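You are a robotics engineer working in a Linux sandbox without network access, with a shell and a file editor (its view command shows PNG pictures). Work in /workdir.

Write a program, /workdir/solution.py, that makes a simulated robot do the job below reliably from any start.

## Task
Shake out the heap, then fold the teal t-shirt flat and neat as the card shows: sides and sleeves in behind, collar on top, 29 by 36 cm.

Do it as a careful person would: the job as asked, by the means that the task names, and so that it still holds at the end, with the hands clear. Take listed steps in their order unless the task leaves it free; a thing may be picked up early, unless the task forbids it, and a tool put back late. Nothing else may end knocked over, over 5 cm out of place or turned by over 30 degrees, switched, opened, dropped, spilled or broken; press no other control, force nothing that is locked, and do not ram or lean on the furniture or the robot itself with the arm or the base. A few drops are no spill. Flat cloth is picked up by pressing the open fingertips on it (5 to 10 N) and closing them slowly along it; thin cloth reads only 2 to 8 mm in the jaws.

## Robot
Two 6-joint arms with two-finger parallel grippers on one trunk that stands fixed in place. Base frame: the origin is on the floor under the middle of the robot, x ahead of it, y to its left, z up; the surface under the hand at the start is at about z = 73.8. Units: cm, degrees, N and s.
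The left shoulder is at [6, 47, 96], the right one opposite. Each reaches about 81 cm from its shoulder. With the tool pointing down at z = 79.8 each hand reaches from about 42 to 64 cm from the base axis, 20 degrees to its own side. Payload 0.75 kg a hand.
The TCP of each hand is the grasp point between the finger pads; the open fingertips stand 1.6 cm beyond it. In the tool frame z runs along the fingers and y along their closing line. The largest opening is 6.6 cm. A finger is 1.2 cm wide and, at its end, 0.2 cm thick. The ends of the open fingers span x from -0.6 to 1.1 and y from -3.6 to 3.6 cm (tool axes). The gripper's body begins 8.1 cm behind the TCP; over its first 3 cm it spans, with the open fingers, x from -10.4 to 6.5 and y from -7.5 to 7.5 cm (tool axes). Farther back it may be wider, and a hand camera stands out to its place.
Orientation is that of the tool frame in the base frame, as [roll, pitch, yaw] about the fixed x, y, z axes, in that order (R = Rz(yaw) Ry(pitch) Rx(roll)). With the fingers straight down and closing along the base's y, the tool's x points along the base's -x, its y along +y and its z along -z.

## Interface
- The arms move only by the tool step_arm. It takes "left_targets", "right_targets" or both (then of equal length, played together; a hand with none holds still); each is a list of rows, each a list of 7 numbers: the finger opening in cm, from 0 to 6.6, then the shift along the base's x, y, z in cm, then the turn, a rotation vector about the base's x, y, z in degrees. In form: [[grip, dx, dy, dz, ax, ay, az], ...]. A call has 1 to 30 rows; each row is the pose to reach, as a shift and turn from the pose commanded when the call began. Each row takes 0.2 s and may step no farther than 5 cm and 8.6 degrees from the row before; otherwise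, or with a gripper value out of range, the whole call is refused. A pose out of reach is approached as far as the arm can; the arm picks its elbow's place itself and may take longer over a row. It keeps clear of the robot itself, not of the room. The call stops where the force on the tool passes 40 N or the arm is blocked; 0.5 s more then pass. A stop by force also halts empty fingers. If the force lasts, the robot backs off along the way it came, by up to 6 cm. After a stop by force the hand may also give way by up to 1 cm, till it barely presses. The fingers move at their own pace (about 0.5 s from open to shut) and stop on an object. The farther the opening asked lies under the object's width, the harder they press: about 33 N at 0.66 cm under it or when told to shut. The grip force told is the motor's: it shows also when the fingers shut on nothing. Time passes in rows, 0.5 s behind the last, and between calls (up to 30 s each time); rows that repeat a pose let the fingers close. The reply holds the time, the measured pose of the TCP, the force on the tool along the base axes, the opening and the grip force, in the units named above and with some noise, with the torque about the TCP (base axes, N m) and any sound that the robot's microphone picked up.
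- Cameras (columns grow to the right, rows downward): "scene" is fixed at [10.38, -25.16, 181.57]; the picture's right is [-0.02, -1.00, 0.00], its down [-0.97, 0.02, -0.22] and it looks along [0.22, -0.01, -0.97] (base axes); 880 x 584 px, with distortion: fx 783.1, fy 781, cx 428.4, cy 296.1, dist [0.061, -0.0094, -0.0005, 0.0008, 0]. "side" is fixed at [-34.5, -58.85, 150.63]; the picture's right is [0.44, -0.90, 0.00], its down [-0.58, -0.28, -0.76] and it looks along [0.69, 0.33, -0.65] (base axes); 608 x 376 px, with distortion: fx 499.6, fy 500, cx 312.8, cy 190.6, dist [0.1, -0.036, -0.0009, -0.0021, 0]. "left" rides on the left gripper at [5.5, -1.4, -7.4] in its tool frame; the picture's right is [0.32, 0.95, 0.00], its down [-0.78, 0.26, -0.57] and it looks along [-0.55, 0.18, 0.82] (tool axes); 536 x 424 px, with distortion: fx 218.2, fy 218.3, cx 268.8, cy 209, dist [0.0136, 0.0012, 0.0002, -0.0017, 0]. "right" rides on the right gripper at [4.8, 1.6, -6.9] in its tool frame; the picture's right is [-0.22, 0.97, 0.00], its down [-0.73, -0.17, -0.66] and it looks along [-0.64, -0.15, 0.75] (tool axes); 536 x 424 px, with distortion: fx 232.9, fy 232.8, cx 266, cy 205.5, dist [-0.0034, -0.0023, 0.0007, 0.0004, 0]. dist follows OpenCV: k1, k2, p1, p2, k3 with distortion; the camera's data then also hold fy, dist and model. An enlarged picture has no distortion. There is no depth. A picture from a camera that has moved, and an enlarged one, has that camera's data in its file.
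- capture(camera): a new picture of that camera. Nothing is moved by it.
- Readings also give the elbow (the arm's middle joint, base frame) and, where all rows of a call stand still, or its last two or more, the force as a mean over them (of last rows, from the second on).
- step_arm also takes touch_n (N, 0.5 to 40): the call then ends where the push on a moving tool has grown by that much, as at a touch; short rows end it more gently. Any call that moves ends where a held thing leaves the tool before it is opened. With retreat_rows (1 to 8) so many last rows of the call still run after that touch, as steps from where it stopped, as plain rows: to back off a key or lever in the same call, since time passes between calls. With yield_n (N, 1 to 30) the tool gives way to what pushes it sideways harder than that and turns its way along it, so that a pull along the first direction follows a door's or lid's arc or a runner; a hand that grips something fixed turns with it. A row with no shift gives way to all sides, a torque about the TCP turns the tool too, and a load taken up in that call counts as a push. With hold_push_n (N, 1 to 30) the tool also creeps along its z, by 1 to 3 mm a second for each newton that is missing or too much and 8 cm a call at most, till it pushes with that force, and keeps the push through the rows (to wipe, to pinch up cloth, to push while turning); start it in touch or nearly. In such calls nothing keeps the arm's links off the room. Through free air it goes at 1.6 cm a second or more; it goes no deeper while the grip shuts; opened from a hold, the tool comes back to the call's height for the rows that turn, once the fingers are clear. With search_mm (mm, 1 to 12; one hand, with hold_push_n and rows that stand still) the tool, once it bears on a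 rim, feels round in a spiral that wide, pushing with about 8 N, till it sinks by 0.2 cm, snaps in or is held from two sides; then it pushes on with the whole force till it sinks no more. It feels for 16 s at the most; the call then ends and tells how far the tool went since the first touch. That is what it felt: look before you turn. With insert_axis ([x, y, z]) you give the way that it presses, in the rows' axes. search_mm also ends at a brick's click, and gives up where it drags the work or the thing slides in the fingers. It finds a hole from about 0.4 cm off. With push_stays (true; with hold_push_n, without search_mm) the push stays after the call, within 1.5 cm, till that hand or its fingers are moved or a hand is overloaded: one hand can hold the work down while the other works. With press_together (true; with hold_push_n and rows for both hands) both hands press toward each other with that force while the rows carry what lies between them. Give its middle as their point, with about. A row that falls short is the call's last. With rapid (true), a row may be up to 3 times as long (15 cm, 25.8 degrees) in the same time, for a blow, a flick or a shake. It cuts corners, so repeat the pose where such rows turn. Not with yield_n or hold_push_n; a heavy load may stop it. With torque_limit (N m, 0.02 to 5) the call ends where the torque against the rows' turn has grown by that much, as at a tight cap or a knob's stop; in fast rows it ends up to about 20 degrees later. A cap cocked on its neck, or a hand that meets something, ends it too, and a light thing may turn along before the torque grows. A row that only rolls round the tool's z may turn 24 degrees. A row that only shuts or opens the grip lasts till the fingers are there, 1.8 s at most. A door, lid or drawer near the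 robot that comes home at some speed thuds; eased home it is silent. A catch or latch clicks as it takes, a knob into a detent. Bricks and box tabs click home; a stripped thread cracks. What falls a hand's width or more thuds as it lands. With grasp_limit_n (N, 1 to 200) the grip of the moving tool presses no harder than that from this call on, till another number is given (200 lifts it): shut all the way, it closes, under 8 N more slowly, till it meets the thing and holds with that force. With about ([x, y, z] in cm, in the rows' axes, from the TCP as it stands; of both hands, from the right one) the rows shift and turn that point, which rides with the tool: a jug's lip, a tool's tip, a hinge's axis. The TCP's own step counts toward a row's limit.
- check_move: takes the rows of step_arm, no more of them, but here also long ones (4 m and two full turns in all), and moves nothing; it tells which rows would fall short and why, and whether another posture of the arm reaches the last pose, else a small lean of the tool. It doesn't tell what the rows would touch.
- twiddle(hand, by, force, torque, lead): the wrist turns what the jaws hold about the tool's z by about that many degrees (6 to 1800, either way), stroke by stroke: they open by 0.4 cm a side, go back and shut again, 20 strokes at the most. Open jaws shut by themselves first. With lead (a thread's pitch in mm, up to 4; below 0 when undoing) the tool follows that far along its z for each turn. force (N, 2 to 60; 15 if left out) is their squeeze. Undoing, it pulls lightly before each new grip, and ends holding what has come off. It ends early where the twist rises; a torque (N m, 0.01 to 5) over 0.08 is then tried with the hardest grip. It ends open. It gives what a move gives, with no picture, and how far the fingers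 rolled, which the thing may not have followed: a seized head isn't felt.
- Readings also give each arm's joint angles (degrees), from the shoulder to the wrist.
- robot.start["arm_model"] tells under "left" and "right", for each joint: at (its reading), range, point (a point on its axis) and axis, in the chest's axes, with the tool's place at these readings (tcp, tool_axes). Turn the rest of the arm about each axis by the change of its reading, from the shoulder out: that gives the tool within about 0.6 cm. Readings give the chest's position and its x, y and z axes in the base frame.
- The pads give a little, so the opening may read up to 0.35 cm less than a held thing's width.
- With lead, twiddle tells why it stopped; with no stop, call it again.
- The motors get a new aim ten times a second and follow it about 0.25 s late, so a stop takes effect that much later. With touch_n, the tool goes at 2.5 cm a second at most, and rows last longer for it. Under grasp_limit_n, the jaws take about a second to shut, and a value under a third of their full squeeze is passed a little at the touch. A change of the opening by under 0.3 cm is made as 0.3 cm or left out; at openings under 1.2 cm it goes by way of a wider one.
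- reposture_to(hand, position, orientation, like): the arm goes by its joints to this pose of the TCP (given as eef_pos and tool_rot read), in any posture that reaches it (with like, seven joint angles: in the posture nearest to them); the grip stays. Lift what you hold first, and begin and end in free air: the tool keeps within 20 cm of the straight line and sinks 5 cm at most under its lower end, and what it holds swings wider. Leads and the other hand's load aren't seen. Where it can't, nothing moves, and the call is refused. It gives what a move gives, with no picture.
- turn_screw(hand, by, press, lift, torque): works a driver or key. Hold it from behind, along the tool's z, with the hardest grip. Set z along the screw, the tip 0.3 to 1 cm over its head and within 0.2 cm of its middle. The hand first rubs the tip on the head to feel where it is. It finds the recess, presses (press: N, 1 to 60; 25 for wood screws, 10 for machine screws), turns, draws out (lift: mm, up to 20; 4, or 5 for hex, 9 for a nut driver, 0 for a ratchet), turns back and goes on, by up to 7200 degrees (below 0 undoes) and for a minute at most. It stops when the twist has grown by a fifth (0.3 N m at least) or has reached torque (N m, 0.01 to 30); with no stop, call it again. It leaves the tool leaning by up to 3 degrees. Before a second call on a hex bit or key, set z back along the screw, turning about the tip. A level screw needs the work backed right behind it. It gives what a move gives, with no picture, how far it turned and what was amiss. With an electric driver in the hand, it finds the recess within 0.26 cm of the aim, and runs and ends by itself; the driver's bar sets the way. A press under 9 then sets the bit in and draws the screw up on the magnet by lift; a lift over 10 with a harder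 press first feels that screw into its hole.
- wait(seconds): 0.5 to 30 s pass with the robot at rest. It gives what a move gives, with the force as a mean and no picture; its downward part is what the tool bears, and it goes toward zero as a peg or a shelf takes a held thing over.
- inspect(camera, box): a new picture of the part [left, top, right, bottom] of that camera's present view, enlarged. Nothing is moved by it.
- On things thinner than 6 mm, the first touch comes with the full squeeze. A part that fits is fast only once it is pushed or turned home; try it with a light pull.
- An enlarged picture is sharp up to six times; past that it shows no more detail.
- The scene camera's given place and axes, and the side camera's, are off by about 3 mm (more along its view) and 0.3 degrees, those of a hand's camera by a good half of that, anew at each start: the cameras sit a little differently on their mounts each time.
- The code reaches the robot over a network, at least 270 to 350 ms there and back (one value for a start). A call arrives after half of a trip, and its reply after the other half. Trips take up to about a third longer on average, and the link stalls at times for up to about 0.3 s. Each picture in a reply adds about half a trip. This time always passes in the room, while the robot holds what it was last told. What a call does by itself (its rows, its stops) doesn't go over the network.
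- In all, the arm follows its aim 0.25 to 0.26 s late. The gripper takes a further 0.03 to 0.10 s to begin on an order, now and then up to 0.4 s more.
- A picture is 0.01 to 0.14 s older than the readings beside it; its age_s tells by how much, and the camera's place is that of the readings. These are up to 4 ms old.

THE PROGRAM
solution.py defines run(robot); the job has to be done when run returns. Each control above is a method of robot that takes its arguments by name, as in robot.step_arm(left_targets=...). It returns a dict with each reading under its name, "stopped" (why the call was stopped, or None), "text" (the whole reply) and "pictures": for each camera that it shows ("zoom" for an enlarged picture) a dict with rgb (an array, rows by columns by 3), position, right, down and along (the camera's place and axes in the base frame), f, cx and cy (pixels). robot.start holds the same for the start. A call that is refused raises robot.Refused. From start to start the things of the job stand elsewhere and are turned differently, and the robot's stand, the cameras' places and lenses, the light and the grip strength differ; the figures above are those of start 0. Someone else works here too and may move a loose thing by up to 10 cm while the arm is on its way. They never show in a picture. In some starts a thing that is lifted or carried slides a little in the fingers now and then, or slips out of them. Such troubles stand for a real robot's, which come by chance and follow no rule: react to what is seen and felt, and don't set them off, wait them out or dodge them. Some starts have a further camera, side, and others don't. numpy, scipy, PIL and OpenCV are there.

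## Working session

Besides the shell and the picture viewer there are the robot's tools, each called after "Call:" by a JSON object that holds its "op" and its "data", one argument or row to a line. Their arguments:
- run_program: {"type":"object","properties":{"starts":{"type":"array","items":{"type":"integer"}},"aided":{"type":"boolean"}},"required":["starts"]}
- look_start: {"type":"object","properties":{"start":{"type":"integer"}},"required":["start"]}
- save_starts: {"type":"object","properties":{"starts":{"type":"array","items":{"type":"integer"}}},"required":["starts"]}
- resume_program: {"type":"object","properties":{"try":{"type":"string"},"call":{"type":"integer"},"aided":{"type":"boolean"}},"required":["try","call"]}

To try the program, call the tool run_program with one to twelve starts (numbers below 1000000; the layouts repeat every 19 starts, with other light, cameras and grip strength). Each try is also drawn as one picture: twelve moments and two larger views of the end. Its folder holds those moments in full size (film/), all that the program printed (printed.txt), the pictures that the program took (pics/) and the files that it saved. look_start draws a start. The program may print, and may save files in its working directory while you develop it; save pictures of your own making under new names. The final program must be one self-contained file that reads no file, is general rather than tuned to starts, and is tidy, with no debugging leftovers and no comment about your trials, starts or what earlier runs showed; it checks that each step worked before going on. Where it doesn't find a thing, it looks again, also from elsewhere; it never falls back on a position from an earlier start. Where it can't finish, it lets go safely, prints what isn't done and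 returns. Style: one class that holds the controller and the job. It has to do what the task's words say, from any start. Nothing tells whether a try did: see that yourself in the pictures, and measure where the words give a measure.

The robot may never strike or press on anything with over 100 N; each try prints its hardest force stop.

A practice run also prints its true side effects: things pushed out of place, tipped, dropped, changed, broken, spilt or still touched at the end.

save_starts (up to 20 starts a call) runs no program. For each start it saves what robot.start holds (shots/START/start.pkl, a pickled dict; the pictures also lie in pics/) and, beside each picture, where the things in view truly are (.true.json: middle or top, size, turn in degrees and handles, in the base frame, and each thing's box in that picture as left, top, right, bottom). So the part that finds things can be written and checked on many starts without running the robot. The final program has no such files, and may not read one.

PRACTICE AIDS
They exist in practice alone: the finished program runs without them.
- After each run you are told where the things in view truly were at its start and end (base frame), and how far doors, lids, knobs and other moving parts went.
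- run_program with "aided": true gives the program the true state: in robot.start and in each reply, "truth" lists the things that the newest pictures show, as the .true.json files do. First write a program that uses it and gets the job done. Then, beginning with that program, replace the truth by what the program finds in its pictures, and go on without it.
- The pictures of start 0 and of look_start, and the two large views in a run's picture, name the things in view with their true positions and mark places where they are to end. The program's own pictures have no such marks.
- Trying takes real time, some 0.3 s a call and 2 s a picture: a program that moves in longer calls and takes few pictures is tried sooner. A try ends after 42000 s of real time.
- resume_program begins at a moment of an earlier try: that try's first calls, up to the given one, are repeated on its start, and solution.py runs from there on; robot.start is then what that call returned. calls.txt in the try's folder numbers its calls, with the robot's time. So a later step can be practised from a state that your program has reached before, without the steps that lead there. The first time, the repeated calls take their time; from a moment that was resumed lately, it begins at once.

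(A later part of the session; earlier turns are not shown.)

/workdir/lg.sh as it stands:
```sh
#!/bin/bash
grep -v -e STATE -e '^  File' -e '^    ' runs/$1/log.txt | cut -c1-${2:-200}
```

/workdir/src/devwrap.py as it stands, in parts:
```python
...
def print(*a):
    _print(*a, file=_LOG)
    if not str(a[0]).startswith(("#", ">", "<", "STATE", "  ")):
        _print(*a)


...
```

View /workdir/view/a.png

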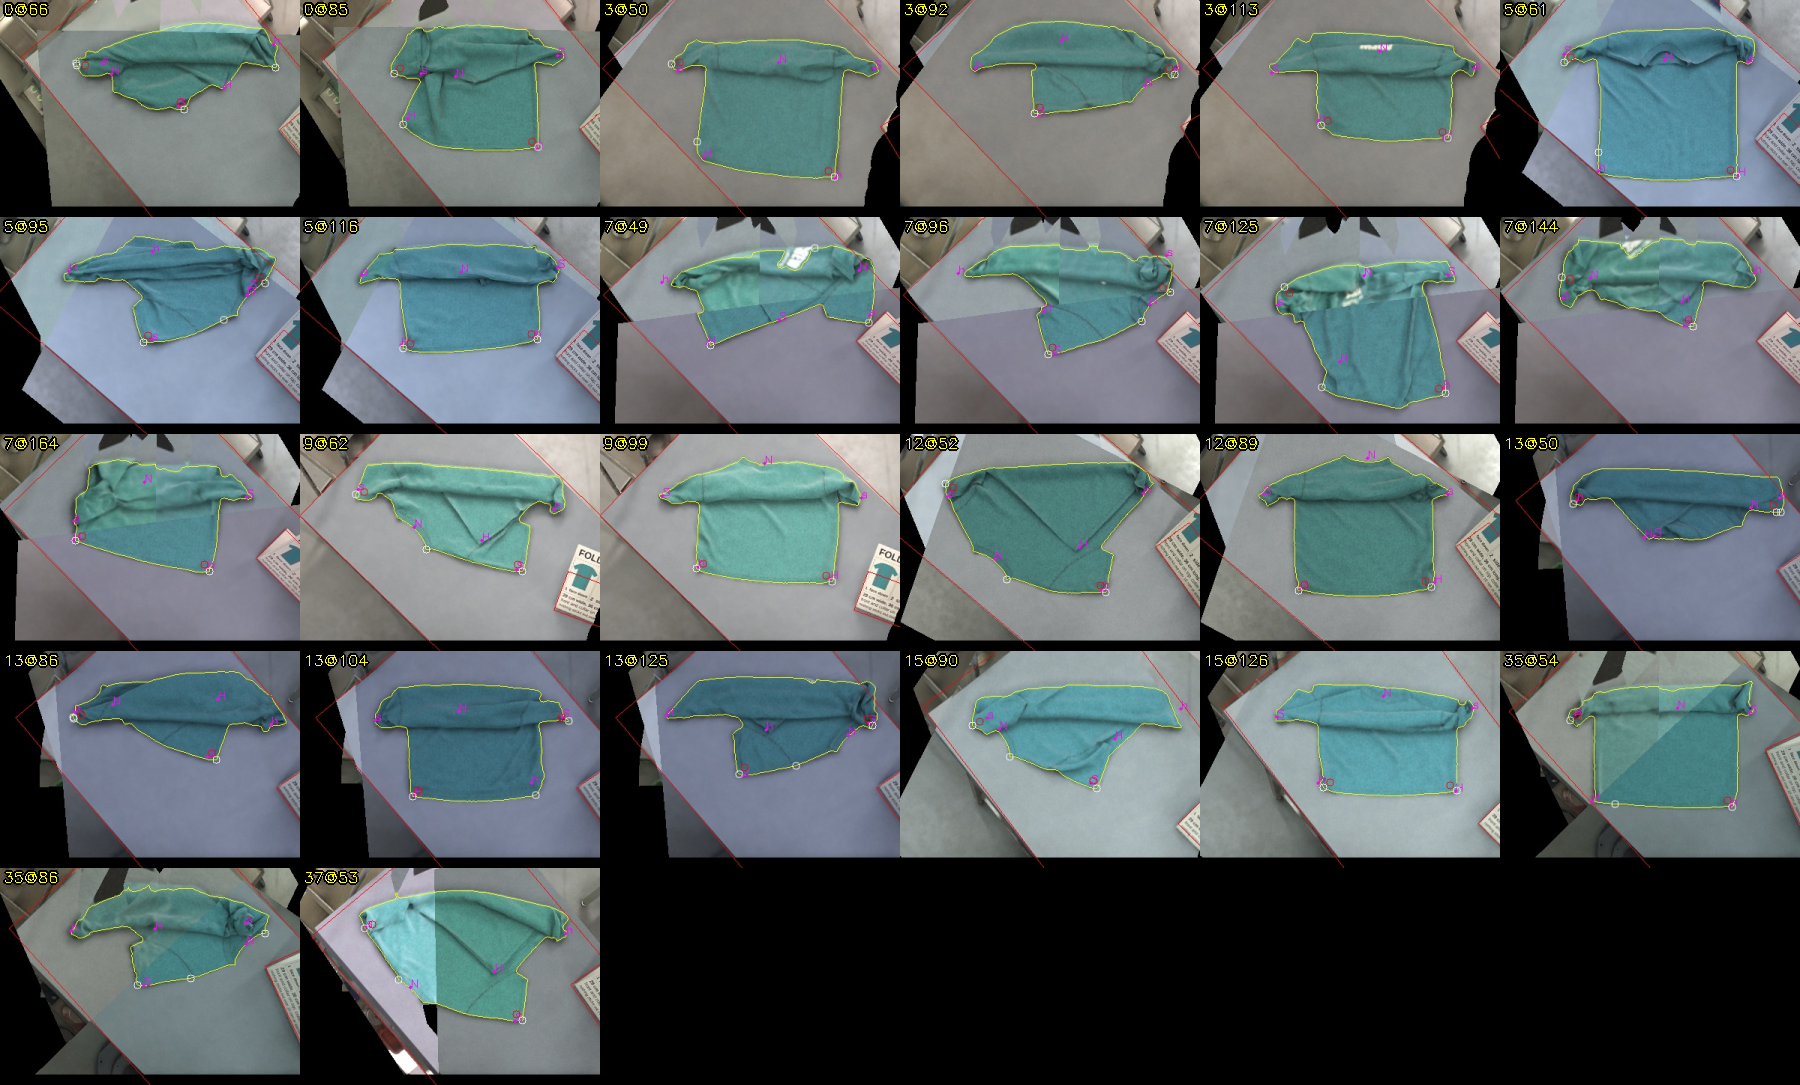

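```bash
cd /workdir; python3 dev/opens.py 033; grep -h TRUTH runs/033_start12/log.txt | tail -5; grep -h TRUTH runs/033_start9/log.txt | tail -5; python3 -c "
import json,glob
print(open(glob.glob('/workdir/shots/0/pics/*scene.true.json')[0]).read()[:1800])"
```

```text
   TRUTH [[77.7, -24.5, 92.8], [70.4, 19.5, 92.3], [41.9, 16.5, 76.9], [49.1, -32.6, 75.8]] neck [37.3, -10.7, 74.9] open 0.56 top 96.6
   TRUTH [[82.5, -26.3, 77.2], [68.8, 14.4, 75.5], [41.9, 16.5, 76.9], [49.1, -32.6, 75.8]] neck [37.3, -10.7, 74.9] open 0.6 top 80.2
   TRUTH [[42.5, -31.1, 74.9], [25.5, 10.5, 74.9], [35.4, 20.4, 75.3], [55.6, -32.4, 74.9]] neck [33.3, -12.4, 76.3] open 0.52 top 78.7
   TRUTH [[59.3, -26.3, 75.1], [51.9, -22.7, 74.9], [51.0, -5.1, 75.2], [47.9, -7.8, 74.9]] neck [52.7, -20.8, 77.3] open 0.27 top 80.0
   TRUTH [[51.9, -26.7, 74.9], [44.1, -22.7, 74.9], [43.3, -5.3, 75.2], [40.2, -8.0, 74.9]] neck [44.9, -20.9, 76.3] open 0.28 top 78.9
   TRUTH [[77.6, -26.2, 90.6], [69.3, 18.4, 90.4], [40.6, 17.7, 74.0], [48.6, -29.0, 74.7]] neck [37.3, -7.3, 73.5] open 0.54 top 94.6
   TRUTH [[83.4, -23.1, 75.9], [73.3, 16.8, 75.4], [40.6, 17.7, 74.0], [48.6, -29.0, 74.7]] neck [37.3, -7.3, 73.5] open 0.59 top 80.1
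   TRUTH [[43.5, -35.2, 73.6], [27.8, 6.8, 73.4], [34.9, 9.9, 76.5], [56.6, -37.6, 73.9]] neck [35.0, -14.0, 74.0] open 0.49 top 76.9
   TRUTH [[39.8, -1.6, 74.3], [50.2, 8.5, 73.9], [55.1, -3.4, 74.0], [49.4, -9.4, 73.3]] neck [49.4, -20.4, 73.8] open 0.26 top 79.7
   TRUTH [[32.6, -1.7, 74.3], [42.7, 8.5, 74.0], [48.2, -3.2, 74.0], [43.1, -9.5, 73.3]] neck [42.9, -21.2, 73.4] open 0.27 top 79.6
{"time_s": 0.0, "things": [{"name": "teal t-shirt", "centre": [35.5, -13.3, 78.2], "corners": [[35.8, -24.8, 74.1], [50.8, -9.0, 74.6], [33.9, -0.4, 74.9], [25.6, -13.3, 80.0]], "top_z": 88.3, "own_corners": [[42.1, -20.0, 74.2], [33.3, -13.7, 74.0], [50.2, -11.4, 75.0], [35.3, -22.4, 74.0]], "lies_open": 0.12, "neck": [30.8, -2.9, 74.3], "box": [242, 188, 419, 358]}, {"name": "folding card", "centre": [37.9, -62.9, 83.7], "size": [36.0, 14.3, 19.6], "yaw": -141.0, "tilt": 0, "foot_top_z": [73.8, 93.5], "box": [581, 91, 889, 397]}]}
```

View /workdir/view/a.png

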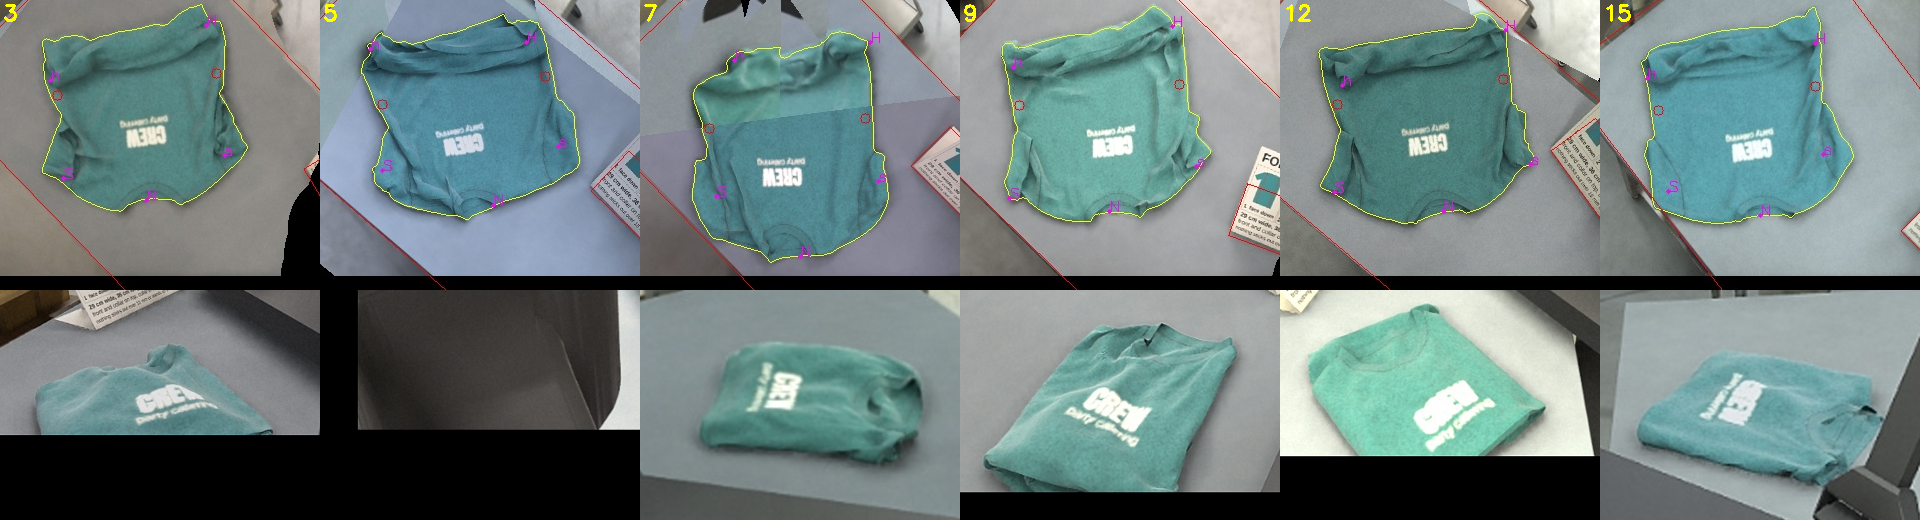

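View /workdir/view/card.png

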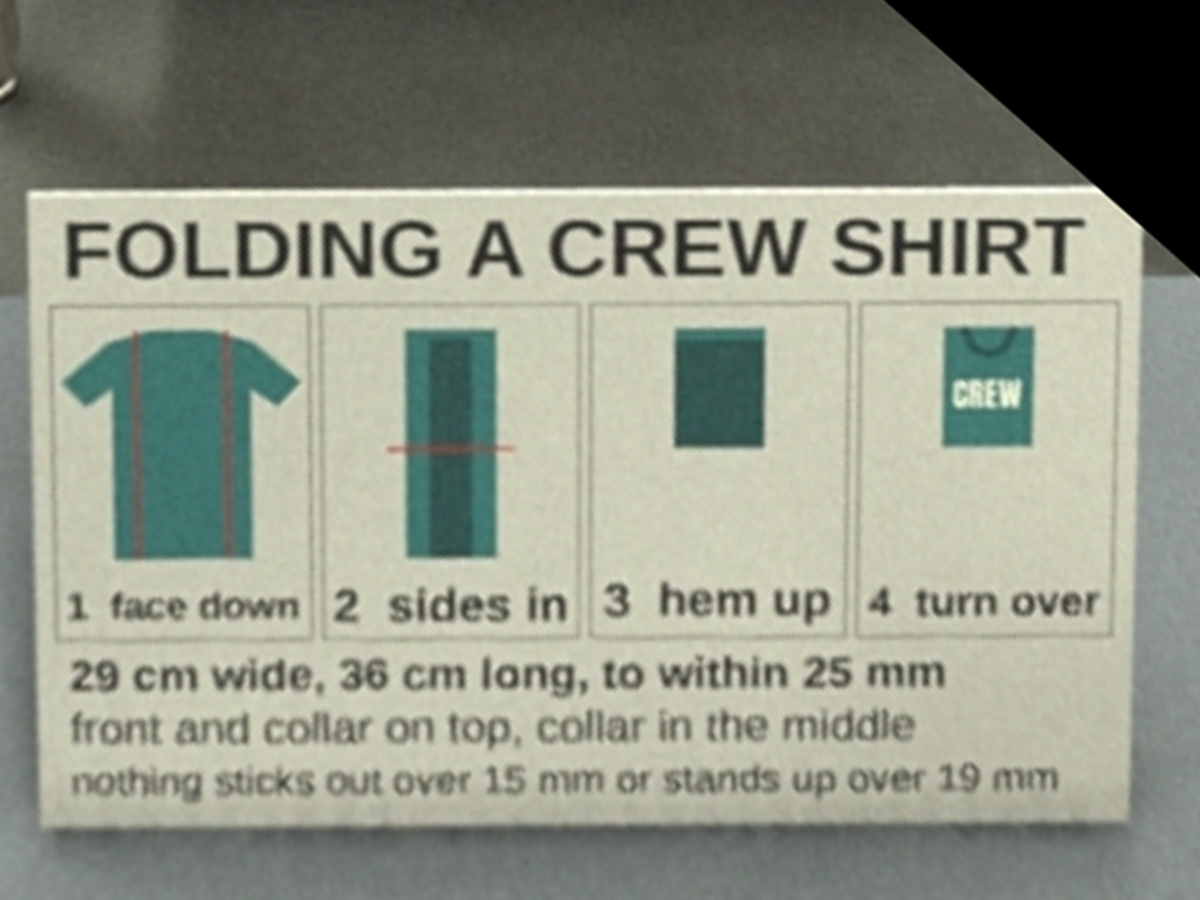

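```bash
cd /workdir; for k in 5 7 12; do echo "== $k"; ./lg.sh 033_start$k 230 | awk '/^> fold_across/{p=1} p' | grep -v -e 'scene' -e '^#[0-9]* left' -e '^#[0-9]* right'; done
```

```text
== 5
> fold_across 8.0
   TRUTH [[79.6, -21.6, 78.0], [77.8, 17.6, 74.8], [47.4, 14.6, 74.8], [53.5, -29.5, 74.1]] neck [38.7, -13.2, 74.5] open 0.61 top 79.6
< find_print [[51.95, -6.18], 11.0]
< reach_of_cloth 20.3
< reach_of_cloth 25.1
> pinch {'left': [[64.11, 14.41], -80.5], 'right': [[70.93, -26.32], 99.5]} 3.5
#161 step_arm 3/5653 t=404.8 | l [63.4 15.7 78.9] e[-0.4 0.3 -0.7] F[-3.3 0.8 0.6] w3.51 g0 | r [69.9 -27.1 79.2] e[-0.4 0.1 -0.4] F[-1.5 0.6 0.4] w3.46 g0
< offset_seen [0.6, 0.0]
< offset_seen [0.4, -0.4]
#164 step_arm 13/5669 t=407.5 | l [63.8 15.5 76.1] e[-0.5 0.1 -0.6] F[-3.8 0.6 2.9] w3.51 g0 | r [70.5 -27.3 76.7] e[-0.2 0.3 0.0] F[-5.3 -0.8 7.1] w3.47 g0
#165 step_arm 43/5712 t=410.1 | l [65.2 15.0 75.8] e[0.8 -0.4 -0.3] F[-5.5 1.4 4.5] w3.51 g0 | r [70.8 -27.3 76.6] e[0.1 0.2 -0.0] F[-5.1 -1.3 7.2] w3.47 g1
#166 step_arm 92/5804 t=419.0 | l [65.4 14.7 75.8] e[0.2 -0.3 -0.0] F[5.6 -1.0 6.9] w0.62 g3 | r [70.9 -27.2 76.6] e[0.1 0.1 -0.0] F[-2.1 -0.3 8.5] w0.22 g21
#167 step_arm 19/5824 t=421.0 | l [64.7 15.0 78.0] e[-0.7 0.3 -2.7] F[4.0 -1.0 -1.3] w0.34 g21 | r [70.3 -27.6 78.9] e[-0.6 -0.3 -2.7] F[5.1 1.1 -2.8] w0.22 g21
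< note_hold [[68.14, -6.28], 7.53, 42.27]
#168 step_arm 35/5859 t=425.5 | l [57.0 14.6 120.4] e[-0.2 -0.5 -0.9] F[-2.6 1.0 -4.6] w0.29 g21 | r [63.3 -29.4 119.8] e[0.1 0.3 -1.5] F[-3.3 1.0 -2.8] w0.22 g21
< best_place [[64.0, -3.0], 18.0]
#169 step_arm 65/5924 t=432.0 | l [56.7 17.0 76.7] e[-0.7 -0.3 -0.2] F[-5.2 1.7 2.3] w0.29 g21 | r [70.4 -23.5 76.6] e[-0.2 -0.1 -0.3] F[0.0 1.0 1.7] w0.22 g21
#170 step_arm 27/5950 t=436.0 | l [48.4 44.1 117.2] e[0.4 0.1 -1.1] F[-0.1 -0.6 -1.6] w6.59 g0 | r [48.5 -52.6 117.9] e[0.5 -0.6 -0.4] F[-3.8 0.4 -3.5] w6.59 g0
< fold_across 18.0
> scoop 18.0
   TRUTH [[40.5, -26.5, 74.8], [34.6, 12.4, 74.2], [37.4, 11.3, 75.3], [58.6, -30.1, 74.1]] neck [34.3, -16.7, 75.5] open 0.47 top 78.3
< find_print [[50.36, -7.24], 23.5]
< reach_of_cloth 17.3
< reach_of_cloth 16.1
#174 step_arm 3/5957 t=442.7 | l [58.6 8.7 79.7] e[-0.4 -0.1 -0.2] F[-0.3 -0.3 0.6] w4.40 g0 | r [32.6 -4.2 80.5] e[0.2 -0.6 -0.2] F[-0.1 0.9 0.8] w6.59 g0
< offset_seen [0.8, 0.4]
< offset_seen [0.2, 0.2]
#177 step_arm 5/5964 t=445.5 | l [59.1 9.4 76.2] e[-0.7 0.1 -0.7] F[-3.7 2.2 1.6] w4.40 g0 | r [32.6 -4.2 77.5] e[0.0 -0.8 -0.2] F[-0.2 -0.8 0.9] w6.59 g0
#178 step_arm 25/5988 t=448.0 | l [60.3 8.6 75.9] e[0.6 -0.6 -0.2] F[-5.5 3.2 5.3] w4.41 g0 | r [32.6 -3.5 76.2] e[-0.0 -0.1 -1.3] F[-4.6 -6.8 9.5] w6.59 g0
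#179 step_arm 40/6028 t=451.5 | l [60.0 8.4 76.0] e[-0.4 -0.2 0.0] F[2.7 -3.3 4.1] w0.71 g4 | r [34.3 -2.5 75.9] e[0.0 0.3 -0.2] F[-1.2 0.3 3.0] w0.73 g9
#180 step_arm 22/6050 t=453.5 | l [59.5 8.9 79.0] e[-0.5 0.5 -1.9] F[2.6 -1.8 -2.4] w0.36 g21 | r [34.1 -3.2 79.3] e[-0.1 -0.7 -1.6] F[-0.5 0.1 -2.0] w0.63 g6
#181 step_arm 14/6064 t=455.1 | r [34.1 -3.2 79.3] e[-0.2 -0.7 -1.6] F[-0.1 0.3 -1.8] w0.59 g11
#182 step_arm 11/6075 t=456.2 | r [34.1 -3.2 79.3] e[-0.1 -0.8 -1.6] F[0.3 -0.4 -1.8] w0.55 g22
> fold_sides
< note_hold [[47.13, 2.96], -67.07, 27.9]
#183 step_arm 25/6100 t=459.1 | l [62.8 3.6 108.5] e[-0.3 -0.6 -0.8] F[-5.4 2.2 -1.5] w0.36 g21 | r [36.0 -7.6 109.2] e[0.9 0.0 -0.1] F[0.1 -1.9 -3.0] w0.55 g21
< best_place [[37.0, -7.0], 2.0]
#184 step_arm 59/6159 t=466.1 | l [49.5 8.8 82.8] e[-0.2 0.4 -1.0] F[2.9 -4.4 -2.5] w0.36 g21 | r [50.2 -21.0 82.9] e[-0.5 0.4 -0.9] F[1.9 3.2 -1.9] w0.52 g21
#185 step_arm 23/6182 t=468.0 | l [41.8 8.3 77.7] e[0.3 0.7 -0.1] F[1.2 -2.6 -0.9] w0.36 g21 | r [42.6 -21.2 77.5] e[0.1 0.1 -0.3] F[1.7 3.1 -1.0] w0.52 g21
   TRUTH [[54.3, -13.2, 74.2], [51.5, -14.0, 75.0], [56.8, -11.7, 75.1], [53.5, -7.3, 74.1]] neck [54.0, -25.2, 76.0] open 0.28 top 79.8
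< reach_of_cloth 14.4
< reach_of_cloth 14.9
< reach_of_cloth 14.5
#187 step_arm 15/6203 t=469.7 | l [41.5 8.2 77.5] e[-0.0 0.9 0.2] F[-0.3 0.9 0.6] w0.36 g21 | r [42.2 -21.1 77.2] e[-0.3 -0.0 -0.1] F[-0.1 0.7 1.2] w0.52 g20
#188 step_arm 25/6228 t=473.9 | l [48.6 44.7 118.6] e[0.6 0.7 0.3] F[-3.4 -0.6 -2.9] w6.59 g0 | r [48.7 -52.3 118.4] e[0.7 -0.3 0.1] F[-3.7 2.1 -2.9] w6.57 g0
< fold_sides 92.0
> measure 92.0
   TRUTH [[53.9, -13.2, 74.2], [51.2, -14.0, 74.8], [56.4, -11.8, 75.1], [53.2, -7.3, 74.1]] neck [54.2, -25.6, 75.0] open 0.29 top 79.7
< find_print [[53.54, -5.42], 91.0]
< reach_of_cloth 14.6
< reach_of_cloth 13.9
< reach_of_cloth 12.9
< reach_of_cloth 12.9
< reach_of_cloth 13.0
< reach_of_cloth 13.7
< reach_of_cloth 13.7
< reach_of_cloth 13.7
< reach_of_cloth 14.0
< reach_of_cloth 14.0
< reach_of_cloth 14.3
< reach_of_cloth 14.3
< reach_of_cloth 14.7
< reach_of_cloth 15.0
< reach_of_cloth 15.0
< reach_of_cloth 14.9
< reach_of_cloth 14.9
< reach_of_cloth 15.1
< reach_of_cloth 15.4
< reach_of_cloth 15.6
< reach_of_cloth 15.6
< reach_of_cloth 14.3
< reach_of_cloth 13.0
< reach_of_cloth 9.9
< measure [29.87, 36.94, -0.57, 0.63]
END [29.9 36.9 -0.6  0.6] 5.4 474
#192 side 1/6232
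== 7
> fold_across 6.0
   TRUTH [[79.6, -27.5, 77.0], [75.1, 6.4, 74.5], [41.1, 11.1, 74.2], [44.8, -29.5, 74.2]] neck [26.1, -10.1, 74.3] open 0.64 top 80.6
< find_print [[43.79, -5.55], 1.5]
< reach_of_cloth 19.4
< reach_of_cloth 23.7
> pinch {'left': [[58.02, 12.82], -86.25], 'right': [[60.58, -26.19], 93.75]} 3.5
#204 step_arm 3/6114 t=460.6 | l [57.6 13.5 80.0] e[-0.4 0.1 -0.1] F[1.4 -0.1 1.3] w3.51 g0 | r [60.4 -25.9 80.1] e[-0.1 0.3 -0.1] F[1.5 1.4 0.7] w3.51 g0
< offset_seen [-0.2, 0.4]
< offset_seen [0.0, 1.0]
#207 step_arm 7/6124 t=463.3 | l [57.4 13.7 77.1] e[-0.4 -0.2 -0.0] F[-1.0 -0.6 1.1] w3.48 g0 | r [60.3 -25.2 76.9] e[-0.3 -0.0 -0.3] F[-1.0 0.2 1.5] w3.51 g0
#208 step_arm 20/6144 t=465.8 | l [57.8 13.5 76.8] e[0.0 -0.3 -0.3] F[-3.1 1.1 7.0] w3.51 g0 | r [60.6 -25.2 76.0] e[-0.0 -0.0 -1.0] F[-4.7 -2.1 5.6] w3.48 g0
#209 step_arm 38/6183 t=469.6 | l [57.9 13.4 76.7] e[0.1 -0.1 -0.1] F[2.0 -1.7 7.9] w0.18 g33 | r [60.9 -25.1 75.9] e[0.3 0.1 -0.0] F[4.8 1.6 8.7] w0.30 g33
#210 step_arm 16/6199 t=471.1 | l [57.1 14.1 79.0] e[-0.8 0.7 -2.6] F[0.5 -0.2 -2.3] w0.18 g33 | r [60.0 -25.5 78.5] e[-0.9 -0.3 -2.5] F[0.5 0.5 -1.7] w0.30 g33
< note_hold [[59.39, -5.85], 4.44, 38.66]
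#211 step_arm 23/6222 t=474.0 | l [50.3 14.4 120.9] e[0.5 0.1 -0.5] F[-4.1 2.1 -4.1] w0.18 g33 | r [53.4 -26.8 121.0] e[0.4 0.4 -0.4] F[-4.0 -1.6 -3.5] w0.30 g33
< best_place [[64.0, -1.0], 22.0]
#212 step_arm 63/6285 t=480.6 | l [56.2 17.5 76.7] e[-0.5 0.4 -0.3] F[-4.3 1.5 1.2] w0.18 g33 | r [71.2 -19.2 76.8] e[-0.1 -0.0 -0.2] F[2.4 0.6 3.6] w0.30 g33
#213 step_arm 37/6322 t=484.9 | l [48.8 45.1 117.2] e[0.8 1.1 -1.2] F[-0.3 0.0 -1.8] w6.59 g0 | r [48.0 -51.8 118.2] e[0.0 0.2 -0.2] F[-3.7 1.7 -2.9] w6.59 g0
< fold_across 22.0
> scoop 22.0
   TRUTH [[50.6, -34.3, 74.3], [29.4, 4.7, 75.1], [34.5, 10.9, 74.4], [54.5, -33.5, 75.2]] neck [32.6, -14.1, 74.5] open 0.47 top 77.6
< find_print [[49.74, -5.2], 21.5]
< reach_of_cloth 17.8
< reach_of_cloth 14.0
#217 step_arm 4/6329 t=491.7 | l [56.9 9.9 79.8] e[-0.2 0.3 -0.3] F[0.2 0.1 0.8] w4.48 g0 | r [31.2 -1.2 80.9] e[-0.3 -0.1 0.1] F[0.3 0.7 0.5] w6.59 g0
< offset_seen [0.8, 0.4]
< offset_seen [0.2, 0.0]
#220 step_arm 10/6340 t=494.5 | l [57.5 10.6 76.8] e[-0.3 0.6 -0.3] F[-2.3 0.7 2.0] w4.48 g0 | r [31.2 -1.1 77.8] e[-0.4 0.0 0.0] F[0.8 -0.2 2.2] w6.59 g0
#221 step_arm 26/6366 t=497.0 | l [58.1 10.1 76.8] e[0.3 0.1 -0.0] F[-4.1 3.7 5.7] w4.48 g0 | r [31.9 -1.1 76.2] e[0.3 -0.0 -1.7] F[-2.5 -6.3 12.1] w6.59 g0
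#222 step_arm 52/6419 t=501.0 | l [57.8 9.8 76.6] e[-0.3 -0.3 -0.1] F[3.0 -2.1 4.3] w0.33 g34 | r [33.4 -0.5 76.1] e[-0.2 -0.0 -0.0] F[-0.4 -1.0 3.5] w0.44 g33
#223 step_arm 20/6439 t=502.4 | l [57.3 10.1 79.7] e[-0.5 0.3 -1.9] F[-0.4 0.0 -2.4] w0.33 g33 | r [33.3 -1.1 79.2] e[-0.0 -0.6 -1.8] F[1.7 0.3 -2.5] w0.44 g34
> fold_sides
< note_hold [[45.6, 4.64], -67.16, 26.54]
#224 step_arm 38/6477 t=505.3 | l [60.7 4.6 108.3] e[-0.3 -1.1 -1.1] F[-5.3 0.7 -3.8] w0.33 g33 | r [35.1 -5.2 107.9] e[0.9 0.4 -1.5] F[3.1 2.6 -2.2] w0.44 g34
< best_place [[37.0, -7.0], 2.0]
#225 step_arm 95/6572 t=512.3 | l [49.7 7.5 84.1] e[-0.0 -0.1 0.2] F[1.4 -5.1 -0.6] w0.30 g33 | r [50.5 -20.0 83.0] e[-0.2 0.7 -0.9] F[3.1 4.9 -1.2] w0.44 g33
#226 step_arm 27/6599 t=514.1 | l [41.9 6.7 79.0] e[0.4 -0.2 1.0] F[1.0 -2.1 0.8] w0.30 g33 | r [42.5 -20.5 77.7] e[-0.0 0.1 -0.3] F[1.8 2.9 -2.1] w0.44 g32
   TRUTH [[48.6, -18.0, 74.3], [45.1, -24.2, 75.4], [52.6, -13.0, 74.7], [53.6, -7.5, 74.2]] neck [53.1, -25.5, 77.2] open 0.26 top 80.6
< reach_of_cloth 7.8
< reach_of_cloth 6.9
< reach_of_cloth 6.0
#228 step_arm 28/6633 t=516.2 | l [38.7 6.8 77.3] e[0.2 0.3 -0.1] F[1.9 -4.0 -0.5] w0.30 g33 | r [39.6 -20.4 77.5] e[0.1 0.1 0.1] F[0.8 3.0 -0.9] w0.44 g33
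#229 step_arm 28/6661 t=520.1 | l [48.5 44.6 119.0] e[0.5 0.6 0.6] F[-4.2 -0.7 -2.9] w6.59 g0 | r [48.9 -51.7 118.5] e[0.9 0.3 0.1] F[-4.5 0.1 -5.6] w6.59 g0
< fold_sides 92.0
> measure 92.0
   TRUTH [[46.2, -17.7, 74.3], [42.1, -24.3, 74.8], [50.3, -12.8, 74.7], [51.4, -7.3, 74.2]] neck [50.5, -25.9, 74.8] open 0.27 top 79.9
< find_print [[49.08, -6.13], 95.5]
< reach_of_cloth 11.9
< reach_of_cloth 11.4
< reach_of_cloth 11.3
< reach_of_cloth 11.0
< reach_of_cloth 11.0
< reach_of_cloth 11.3
< reach_of_cloth 11.5
< reach_of_cloth 11.6
< reach_of_cloth 11.6
< reach_of_cloth 12.0
< reach_of_cloth 12.4
< reach_of_cloth 11.1
< reach_of_cloth 14.2
< reach_of_cloth 14.7
< reach_of_cloth 15.1
< reach_of_cloth 14.7
< reach_of_cloth 14.5
< reach_of_cloth 14.5
< reach_of_cloth 14.4
< reach_of_cloth 15.5
< reach_of_cloth 14.5
< reach_of_cloth 14.9
< reach_of_cloth 14.3
< reach_of_cloth 13.3
< measure [27.89, 35.95, -1.53, 1.02]
END [27.9 35.9 -1.5  1. ] 5.5 520
#233 side 1/6665
== 12
> fold_across 8.0
   TRUTH [[82.5, -26.3, 77.2], [68.8, 14.4, 75.5], [41.9, 16.5, 76.9], [49.1, -32.6, 75.8]] neck [37.3, -10.7, 74.9] open 0.6 top 80.2
< find_print [[51.96, -7.17], 9.0]
< reach_of_cloth 22.8
< reach_of_cloth 23.0
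> pinch {'left': [[64.12, 15.68], -81.5], 'right': [[70.3, -25.67], 98.5]} 3.5
#109 step_arm 2/3885 t=222.3 | l [63.3 16.7 80.2] e[-0.4 0.1 -0.3] F[-0.7 0.2 0.7] w3.51 g0 | r [69.0 -26.3 79.8] e[-0.6 0.2 -0.7] F[1.0 -0.5 0.4] w3.50 g0
< offset_seen [0.2, -1.0]
< offset_seen [0.2, -0.4]
#112 step_arm 11/3898 t=224.9 | l [63.4 15.5 77.2] e[-0.6 -0.1 -0.2] F[-3.2 2.2 5.1] w3.50 g0 | r [69.0 -26.6 76.6] e[-0.8 0.3 -0.9] F[-4.2 -1.3 4.6] w3.50 g0
#113 step_arm 36/3934 t=227.3 | l [64.3 15.2 77.2] e[0.3 -0.4 -0.0] F[-5.9 1.1 5.8] w3.50 g0 | r [70.4 -26.5 76.6] e[0.6 0.4 -0.0] F[-4.4 0.1 5.2] w3.51 g1
#114 step_arm 52/3986 t=230.6 | l [64.4 15.3 77.2] e[0.2 0.0 -0.0] F[-0.3 1.1 8.1] w0.55 g3 | r [70.6 -26.4 76.5] e[0.1 0.1 -0.0] F[0.2 0.0 5.2] w0.19 g22
#115 step_arm 25/4011 t=232.5 | l [63.7 15.6 79.3] e[-0.7 0.3 -2.9] F[3.0 -0.9 -2.1] w0.23 g22 | r [69.9 -26.7 78.8] e[-0.6 -0.3 -2.7] F[5.0 1.6 -2.1] w0.19 g22
< note_hold [[67.49, -5.54], 8.38, 42.11]
#116 step_arm 56/4067 t=237.0 | l [56.6 15.1 121.2] e[0.3 -0.5 -0.9] F[-3.8 1.9 -3.4] w0.23 g22 | r [62.9 -28.9 121.2] e[0.0 0.1 -0.9] F[-4.8 -0.5 -3.2] w0.19 g23
< best_place [[63.0, -3.0], 16.0]
#117 step_arm 90/4157 t=243.7 | l [56.6 17.3 77.2] e[-0.5 -0.2 -0.5] F[-4.1 1.8 3.6] w0.23 g22 | r [68.6 -23.9 77.1] e[-0.3 -0.4 -0.5] F[-4.8 -1.7 1.5] w0.19 g22
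#118 step_arm 32/4188 t=247.5 | l [48.6 44.4 117.2] e[0.6 0.4 -1.8] F[0.3 0.5 -0.4] w6.59 g0 | r [48.1 -52.5 118.8] e[0.1 -0.5 -0.3] F[-4.0 1.1 -1.4] w6.59 g0
< fold_across 16.0
> scoop 16.0
   TRUTH [[42.5, -31.1, 74.9], [25.5, 10.5, 74.9], [35.4, 20.4, 75.3], [55.6, -32.4, 74.9]] neck [33.3, -12.4, 76.3] open 0.52 top 78.7
< find_print [[50.42, -6.66], 17.5]
< reach_of_cloth 21.8
< reach_of_cloth 12.6
#122 step_arm 3/4194 t=253.7 | l [57.0 7.3 80.3] e[-0.3 -0.1 -0.4] F[0.6 0.4 1.6] w4.41 g0 | r [28.7 -2.9 81.5] e[0.1 -0.4 0.0] F[1.0 0.5 0.9] w6.59 g0
< offset_seen [0.8, -0.2]
< offset_seen [0.8, -0.2]
#125 step_arm 10/4206 t=256.2 | l [57.7 7.3 77.3] e[-0.4 0.1 -0.3] F[-4.3 3.3 5.0] w4.41 g0 | r [29.4 -3.1 78.4] e[0.0 -0.4 -0.0] F[0.5 0.1 1.4] w6.59 g0
#126 step_arm 38/4244 t=258.6 | l [58.1 7.0 77.3] e[-0.0 -0.2 0.0] F[-4.5 3.6 5.9] w4.43 g1 | r [29.5 -3.0 76.7] e[0.1 -0.3 -1.7] F[-6.1 -10.8 13.1] w6.59 g0
#127 step_arm 50/4294 t=262.0 | l [57.8 7.0 77.4] e[-0.3 -0.0 0.0] F[4.2 -4.3 4.2] w0.34 g22 | r [31.2 -2.1 76.7] e[0.0 0.3 0.1] F[0.6 0.3 3.0] w0.72 g6
#128 step_arm 22/4316 t=263.4 | l [57.3 7.6 80.3] e[-0.5 0.6 -2.1] F[1.1 -2.0 -1.7] w0.32 g22 | r [31.1 -2.8 80.1] e[-0.1 -0.6 -1.6] F[0.3 0.6 -1.6] w0.55 g3
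#129 step_arm 29/4345 t=265.1 | r [31.2 -2.8 80.2] e[-0.1 -0.6 -1.5] F[0.7 1.8 -2.2] w0.42 g10
#130 step_arm 15/4360 t=266.1 | r [31.2 -2.8 80.2] e[-0.1 -0.6 -1.5] F[0.7 2.2 -1.8] w0.38 g22
> fold_sides
< note_hold [[44.54, 2.41], -71.11, 28.1]
#131 step_arm 38/4398 t=268.9 | l [59.8 1.6 109.8] e[-0.9 -1.0 -0.2] F[-7.8 2.8 -2.1] w0.32 g22 | r [32.8 -7.4 109.8] e[1.1 -0.1 -0.3] F[1.8 -1.8 -1.6] w0.40 g22
< best_place [[37.0, -7.0], 2.0]
#132 step_arm 92/4490 t=275.8 | l [49.1 8.3 83.7] e[-0.6 -0.2 -0.9] F[3.1 -6.1 -1.2] w0.32 g22 | r [50.1 -20.6 83.7] e[-0.7 0.9 -0.9] F[3.0 5.1 -0.8] w0.36 g22
#133 step_arm 27/4517 t=277.6 | l [41.4 8.1 78.3] e[-0.1 0.4 -0.3] F[2.5 -5.7 -1.6] w0.32 g22 | r [42.4 -20.8 78.3] e[-0.1 0.6 -0.3] F[1.8 4.8 -0.6] w0.36 g22
   TRUTH [[59.3, -26.3, 75.1], [51.9, -22.7, 74.9], [51.0, -5.1, 75.2], [47.9, -7.8, 74.9]] neck [52.7, -20.8, 77.3] open 0.27 top 80.0
< reach_of_cloth 12.6
< reach_of_cloth 12.7
< reach_of_cloth 0.0
#135 step_arm 34/4557 t=280.1 | l [33.6 7.7 78.0] e[0.1 0.5 -0.0] F[1.2 -4.8 -0.7] w0.32 g21 | r [34.6 -21.0 78.0] e[0.1 0.4 -0.0] F[1.8 3.4 -1.4] w0.36 g22
#136 step_arm 55/4613 t=285.2 | l [48.4 44.4 119.3] e[0.4 0.4 0.2] F[-3.3 -0.1 -2.2] w6.59 g0 | r [48.1 -51.4 118.8] e[0.1 0.6 -0.3] F[-3.0 1.3 -3.4] w6.55 g0 !! right hand out of reach, approached as far as the arm can: row 14 (r
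< fold_sides 92.0
> measure 92.0
   TRUTH [[51.9, -26.7, 74.9], [44.1, -22.7, 74.9], [43.3, -5.3, 75.2], [40.2, -8.0, 74.9]] neck [44.9, -20.9, 76.3] open 0.28 top 78.9
< find_print [[45.38, -1.74], 89.0]
< reach_of_cloth 12.7
< reach_of_cloth 12.7
< reach_of_cloth 12.9
< reach_of_cloth 13.1
< reach_of_cloth 13.1
< reach_of_cloth 13.1
< reach_of_cloth 13.3
< reach_of_cloth 13.3
< reach_of_cloth 13.3
< reach_of_cloth 13.3
< reach_of_cloth 13.5
< reach_of_cloth 13.5
< reach_of_cloth 13.7
< reach_of_cloth 13.7
< reach_of_cloth 13.8
< reach_of_cloth 13.7
< reach_of_cloth 13.5
< reach_of_cloth 13.5
< reach_of_cloth 13.5
< reach_of_cloth 13.5
< reach_of_cloth 13.6
< reach_of_cloth 13.6
< reach_of_cloth 13.4
< reach_of_cloth 13.4
< measure [27.11, 36.12, -0.17, 0.22]
END [27.1 36.1 -0.2  0.2] 3.8 285
#140 side 1/4616
```

```bash
cd /workdir; for k in 3 5 7 9 12 15; do echo -n "$k: "; ./lg.sh 033_start$k 230 | awk '/^> lay_open/{p=1} p&&/^< (tension|hang_out|note_hold)/{printf "%s ", $0} /^> fold_across/{exit}' | sed 's/< tension//g; s/< note_hold \[\[[^]]*\], [^,]*,/R/g; s/< hang_out/S/g'; echo; ./lg.sh 033_start$k 230 | awk '/^> fold_across/{p=1} p&&/^< note_hold/{q=1} q&&/^(#|< note)/{print; if(++n>2) exit}'; done; ls runs/033_start12 runs/033_start12/film | head -80
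```

```text
3: R 36.46]  -0.75  3.75 S 43.5 
< note_hold [[69.0, -3.93], 6.87, 39.27]
#140 step_arm 52/4940 t=301.7 | l [58.5 15.6 120.3] e[-0.0 -0.5 -0.8] F[-4.7 2.4 -4.1] w0.27 g33 | r [64.2 -25.7 120.2] e[0.6 0.2 -0.9] F[-4.4 -0.3 -3.5] w0.19 g33
#141 step_arm 62/5002 t=308.3 | l [57.6 14.3 76.2] e[-0.6 -0.3 -0.6] F[-6.0 2.9 3.7] w0.27 g32 | r [71.6 -22.9 76.6] e[-0.2 -0.2 -0.1] F[-0.4 -0.3 0.7] w0.19 g32
5: R 40.21]  -1.8  0.5  2.95 S 46.98 R 46.98] R 25.52]  -1.45  1.85  2.6 S 46.98 
< note_hold [[68.14, -6.28], 7.53, 42.27]
#168 step_arm 35/5859 t=425.5 | l [57.0 14.6 120.4] e[-0.2 -0.5 -0.9] F[-2.6 1.0 -4.6] w0.29 g21 | r [63.3 -29.4 119.8] e[0.1 0.3 -1.5] F[-3.3 1.0 -2.8] w0.22 g21
#169 step_arm 65/5924 t=432.0 | l [56.7 17.0 76.7] e[-0.7 -0.3 -0.2] F[-5.2 1.7 2.3] w0.29 g21 | r [70.4 -23.5 76.6] e[-0.2 -0.1 -0.3] F[0.0 1.0 1.7] w0.22 g21
7: R 40.75]  -1.05  2.65  3.8 S 46.98 R 46.98] R 27.15]  -0.05  3.75 S 43.5 
< note_hold [[59.39, -5.85], 4.44, 38.66]
#211 step_arm 23/6222 t=474.0 | l [50.3 14.4 120.9] e[0.5 0.1 -0.5] F[-4.1 2.1 -4.1] w0.18 g33 | r [53.4 -26.8 121.0] e[0.4 0.4 -0.4] F[-4.0 -1.6 -3.5] w0.30 g33
#212 step_arm 63/6285 t=480.6 | l [56.2 17.5 76.7] e[-0.5 0.4 -0.3] F[-4.3 1.5 1.2] w0.18 g33 | r [71.2 -19.2 76.8] e[-0.1 -0.0 -0.2] F[2.4 0.6 3.6] w0.30 g33
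9: R 41.34]  -0.9  1.6  3.45 S 46.98 
< note_hold [[66.67, -4.9], 6.18, 41.54]
#126 step_arm 49/4325 t=271.5 | l [56.6 16.2 118.7] e[0.3 -0.1 -1.7] F[-2.4 0.2 -2.5] w0.20 g33 | r [61.5 -27.8 119.2] e[0.3 0.1 -1.2] F[-4.2 -1.2 -3.5] w0.20 g33
#127 step_arm 82/4407 t=278.1 | l [56.5 16.9 75.8] e[-0.4 0.1 -0.2] F[-4.7 2.4 3.7] w0.20 g33 | r [70.8 -23.1 75.8] e[-0.4 -0.3 -0.2] F[-2.2 -1.4 5.4] w0.20 g33
12: R 39.93]  -0.2  2.45  3.55 S 46.98 
< note_hold [[67.49, -5.54], 8.38, 42.11]
#116 step_arm 56/4067 t=237.0 | l [56.6 15.1 121.2] e[0.3 -0.5 -0.9] F[-3.8 1.9 -3.4] w0.23 g22 | r [62.9 -28.9 121.2] e[0.0 0.1 -0.9] F[-4.8 -0.5 -3.2] w0.19 g23
#117 step_arm 90/4157 t=243.7 | l [56.6 17.3 77.2] e[-0.5 -0.2 -0.5] F[-4.1 1.8 3.6] w0.23 g22 | r [68.6 -23.9 77.1] e[-0.3 -0.4 -0.5] F[-4.8 -1.7 1.5] w0.19 g22
15: R 39.32]  -0.6  2.7  3.35 S 46.98 
< note_hold [[66.04, -4.36], 7.57, 40.02]
#163 step_arm 38/5158 t=333.2 | l [55.3 15.4 121.1] e[0.0 -0.5 -0.6] F[-3.5 1.7 -3.9] w0.22 g34 | r [61.2 -26.4 121.1] e[0.3 0.3 -0.6] F[-4.8 -0.8 -4.1] w0.23 g33
#164 step_arm 66/5224 t=339.7 | l [57.5 15.1 77.0] e[-0.6 0.0 -0.3] F[-4.8 2.5 1.2] w0.22 g33 | r [71.7 -23.2 77.2] e[-0.2 -0.2 -0.2] F[-1.8 0.1 1.6] w0.23 g33
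runs/033_start12:
calls.txt
cap_002_scene.pkl
cap_003_left.pkl
cap_005_scene.pkl
cap_006_scene.pkl
cap_007_left.pkl
cap_008_right.pkl
cap_010_right.pkl
cap_019_left.pkl
cap_021_scene.pkl
cap_023_left.pkl
cap_032_right.pkl
cap_034_scene.pkl
cap_036_right.pkl
cap_050_scene.pkl
cap_051_left.pkl
cap_052_right.pkl
cap_054_left.pkl
cap_055_right.pkl
cap_065_scene.pkl
cap_066_left.pkl
cap_067_right.pkl
cap_069_left.pkl
cap_070_right.pkl
cap_087_scene.pkl
cap_088_left.pkl
cap_089_right.pkl
cap_091_left.pkl
cap_092_right.pkl
cap_103_scene.pkl
cap_106_scene.pkl
cap_107_left.pkl
cap_108_right.pkl
cap_110_left.pkl
cap_111_right.pkl
cap_119_scene.pkl
cap_120_left.pkl
cap_121_right.pkl
cap_123_left.pkl
cap_124_right.pkl
cap_134_scene.pkl
cap_137_scene.pkl
cap_138_left.pkl
cap_139_right.pkl
cap_140_side.pkl
dbg_008.jpg
dbg_021.jpg
dbg_034.jpg
dbg_052.jpg
dbg_067.jpg
dbg_089.jpg
dbg_103.jpg
dbg_108.jpg
dbg_121.jpg
dbg_134.jpg
dbg_139.jpg
film
film.png
log.txt
pics
printed.txt
solution.py

runs/033_start12/film:
00_0s.png
01_13s.png
02_36s.png
03_54s.png
04_78s.png
05_102s.png
06_127s.png
07_152s.png
08_195s.png
09_218s.png
10_262s.png
11_287s.png
```

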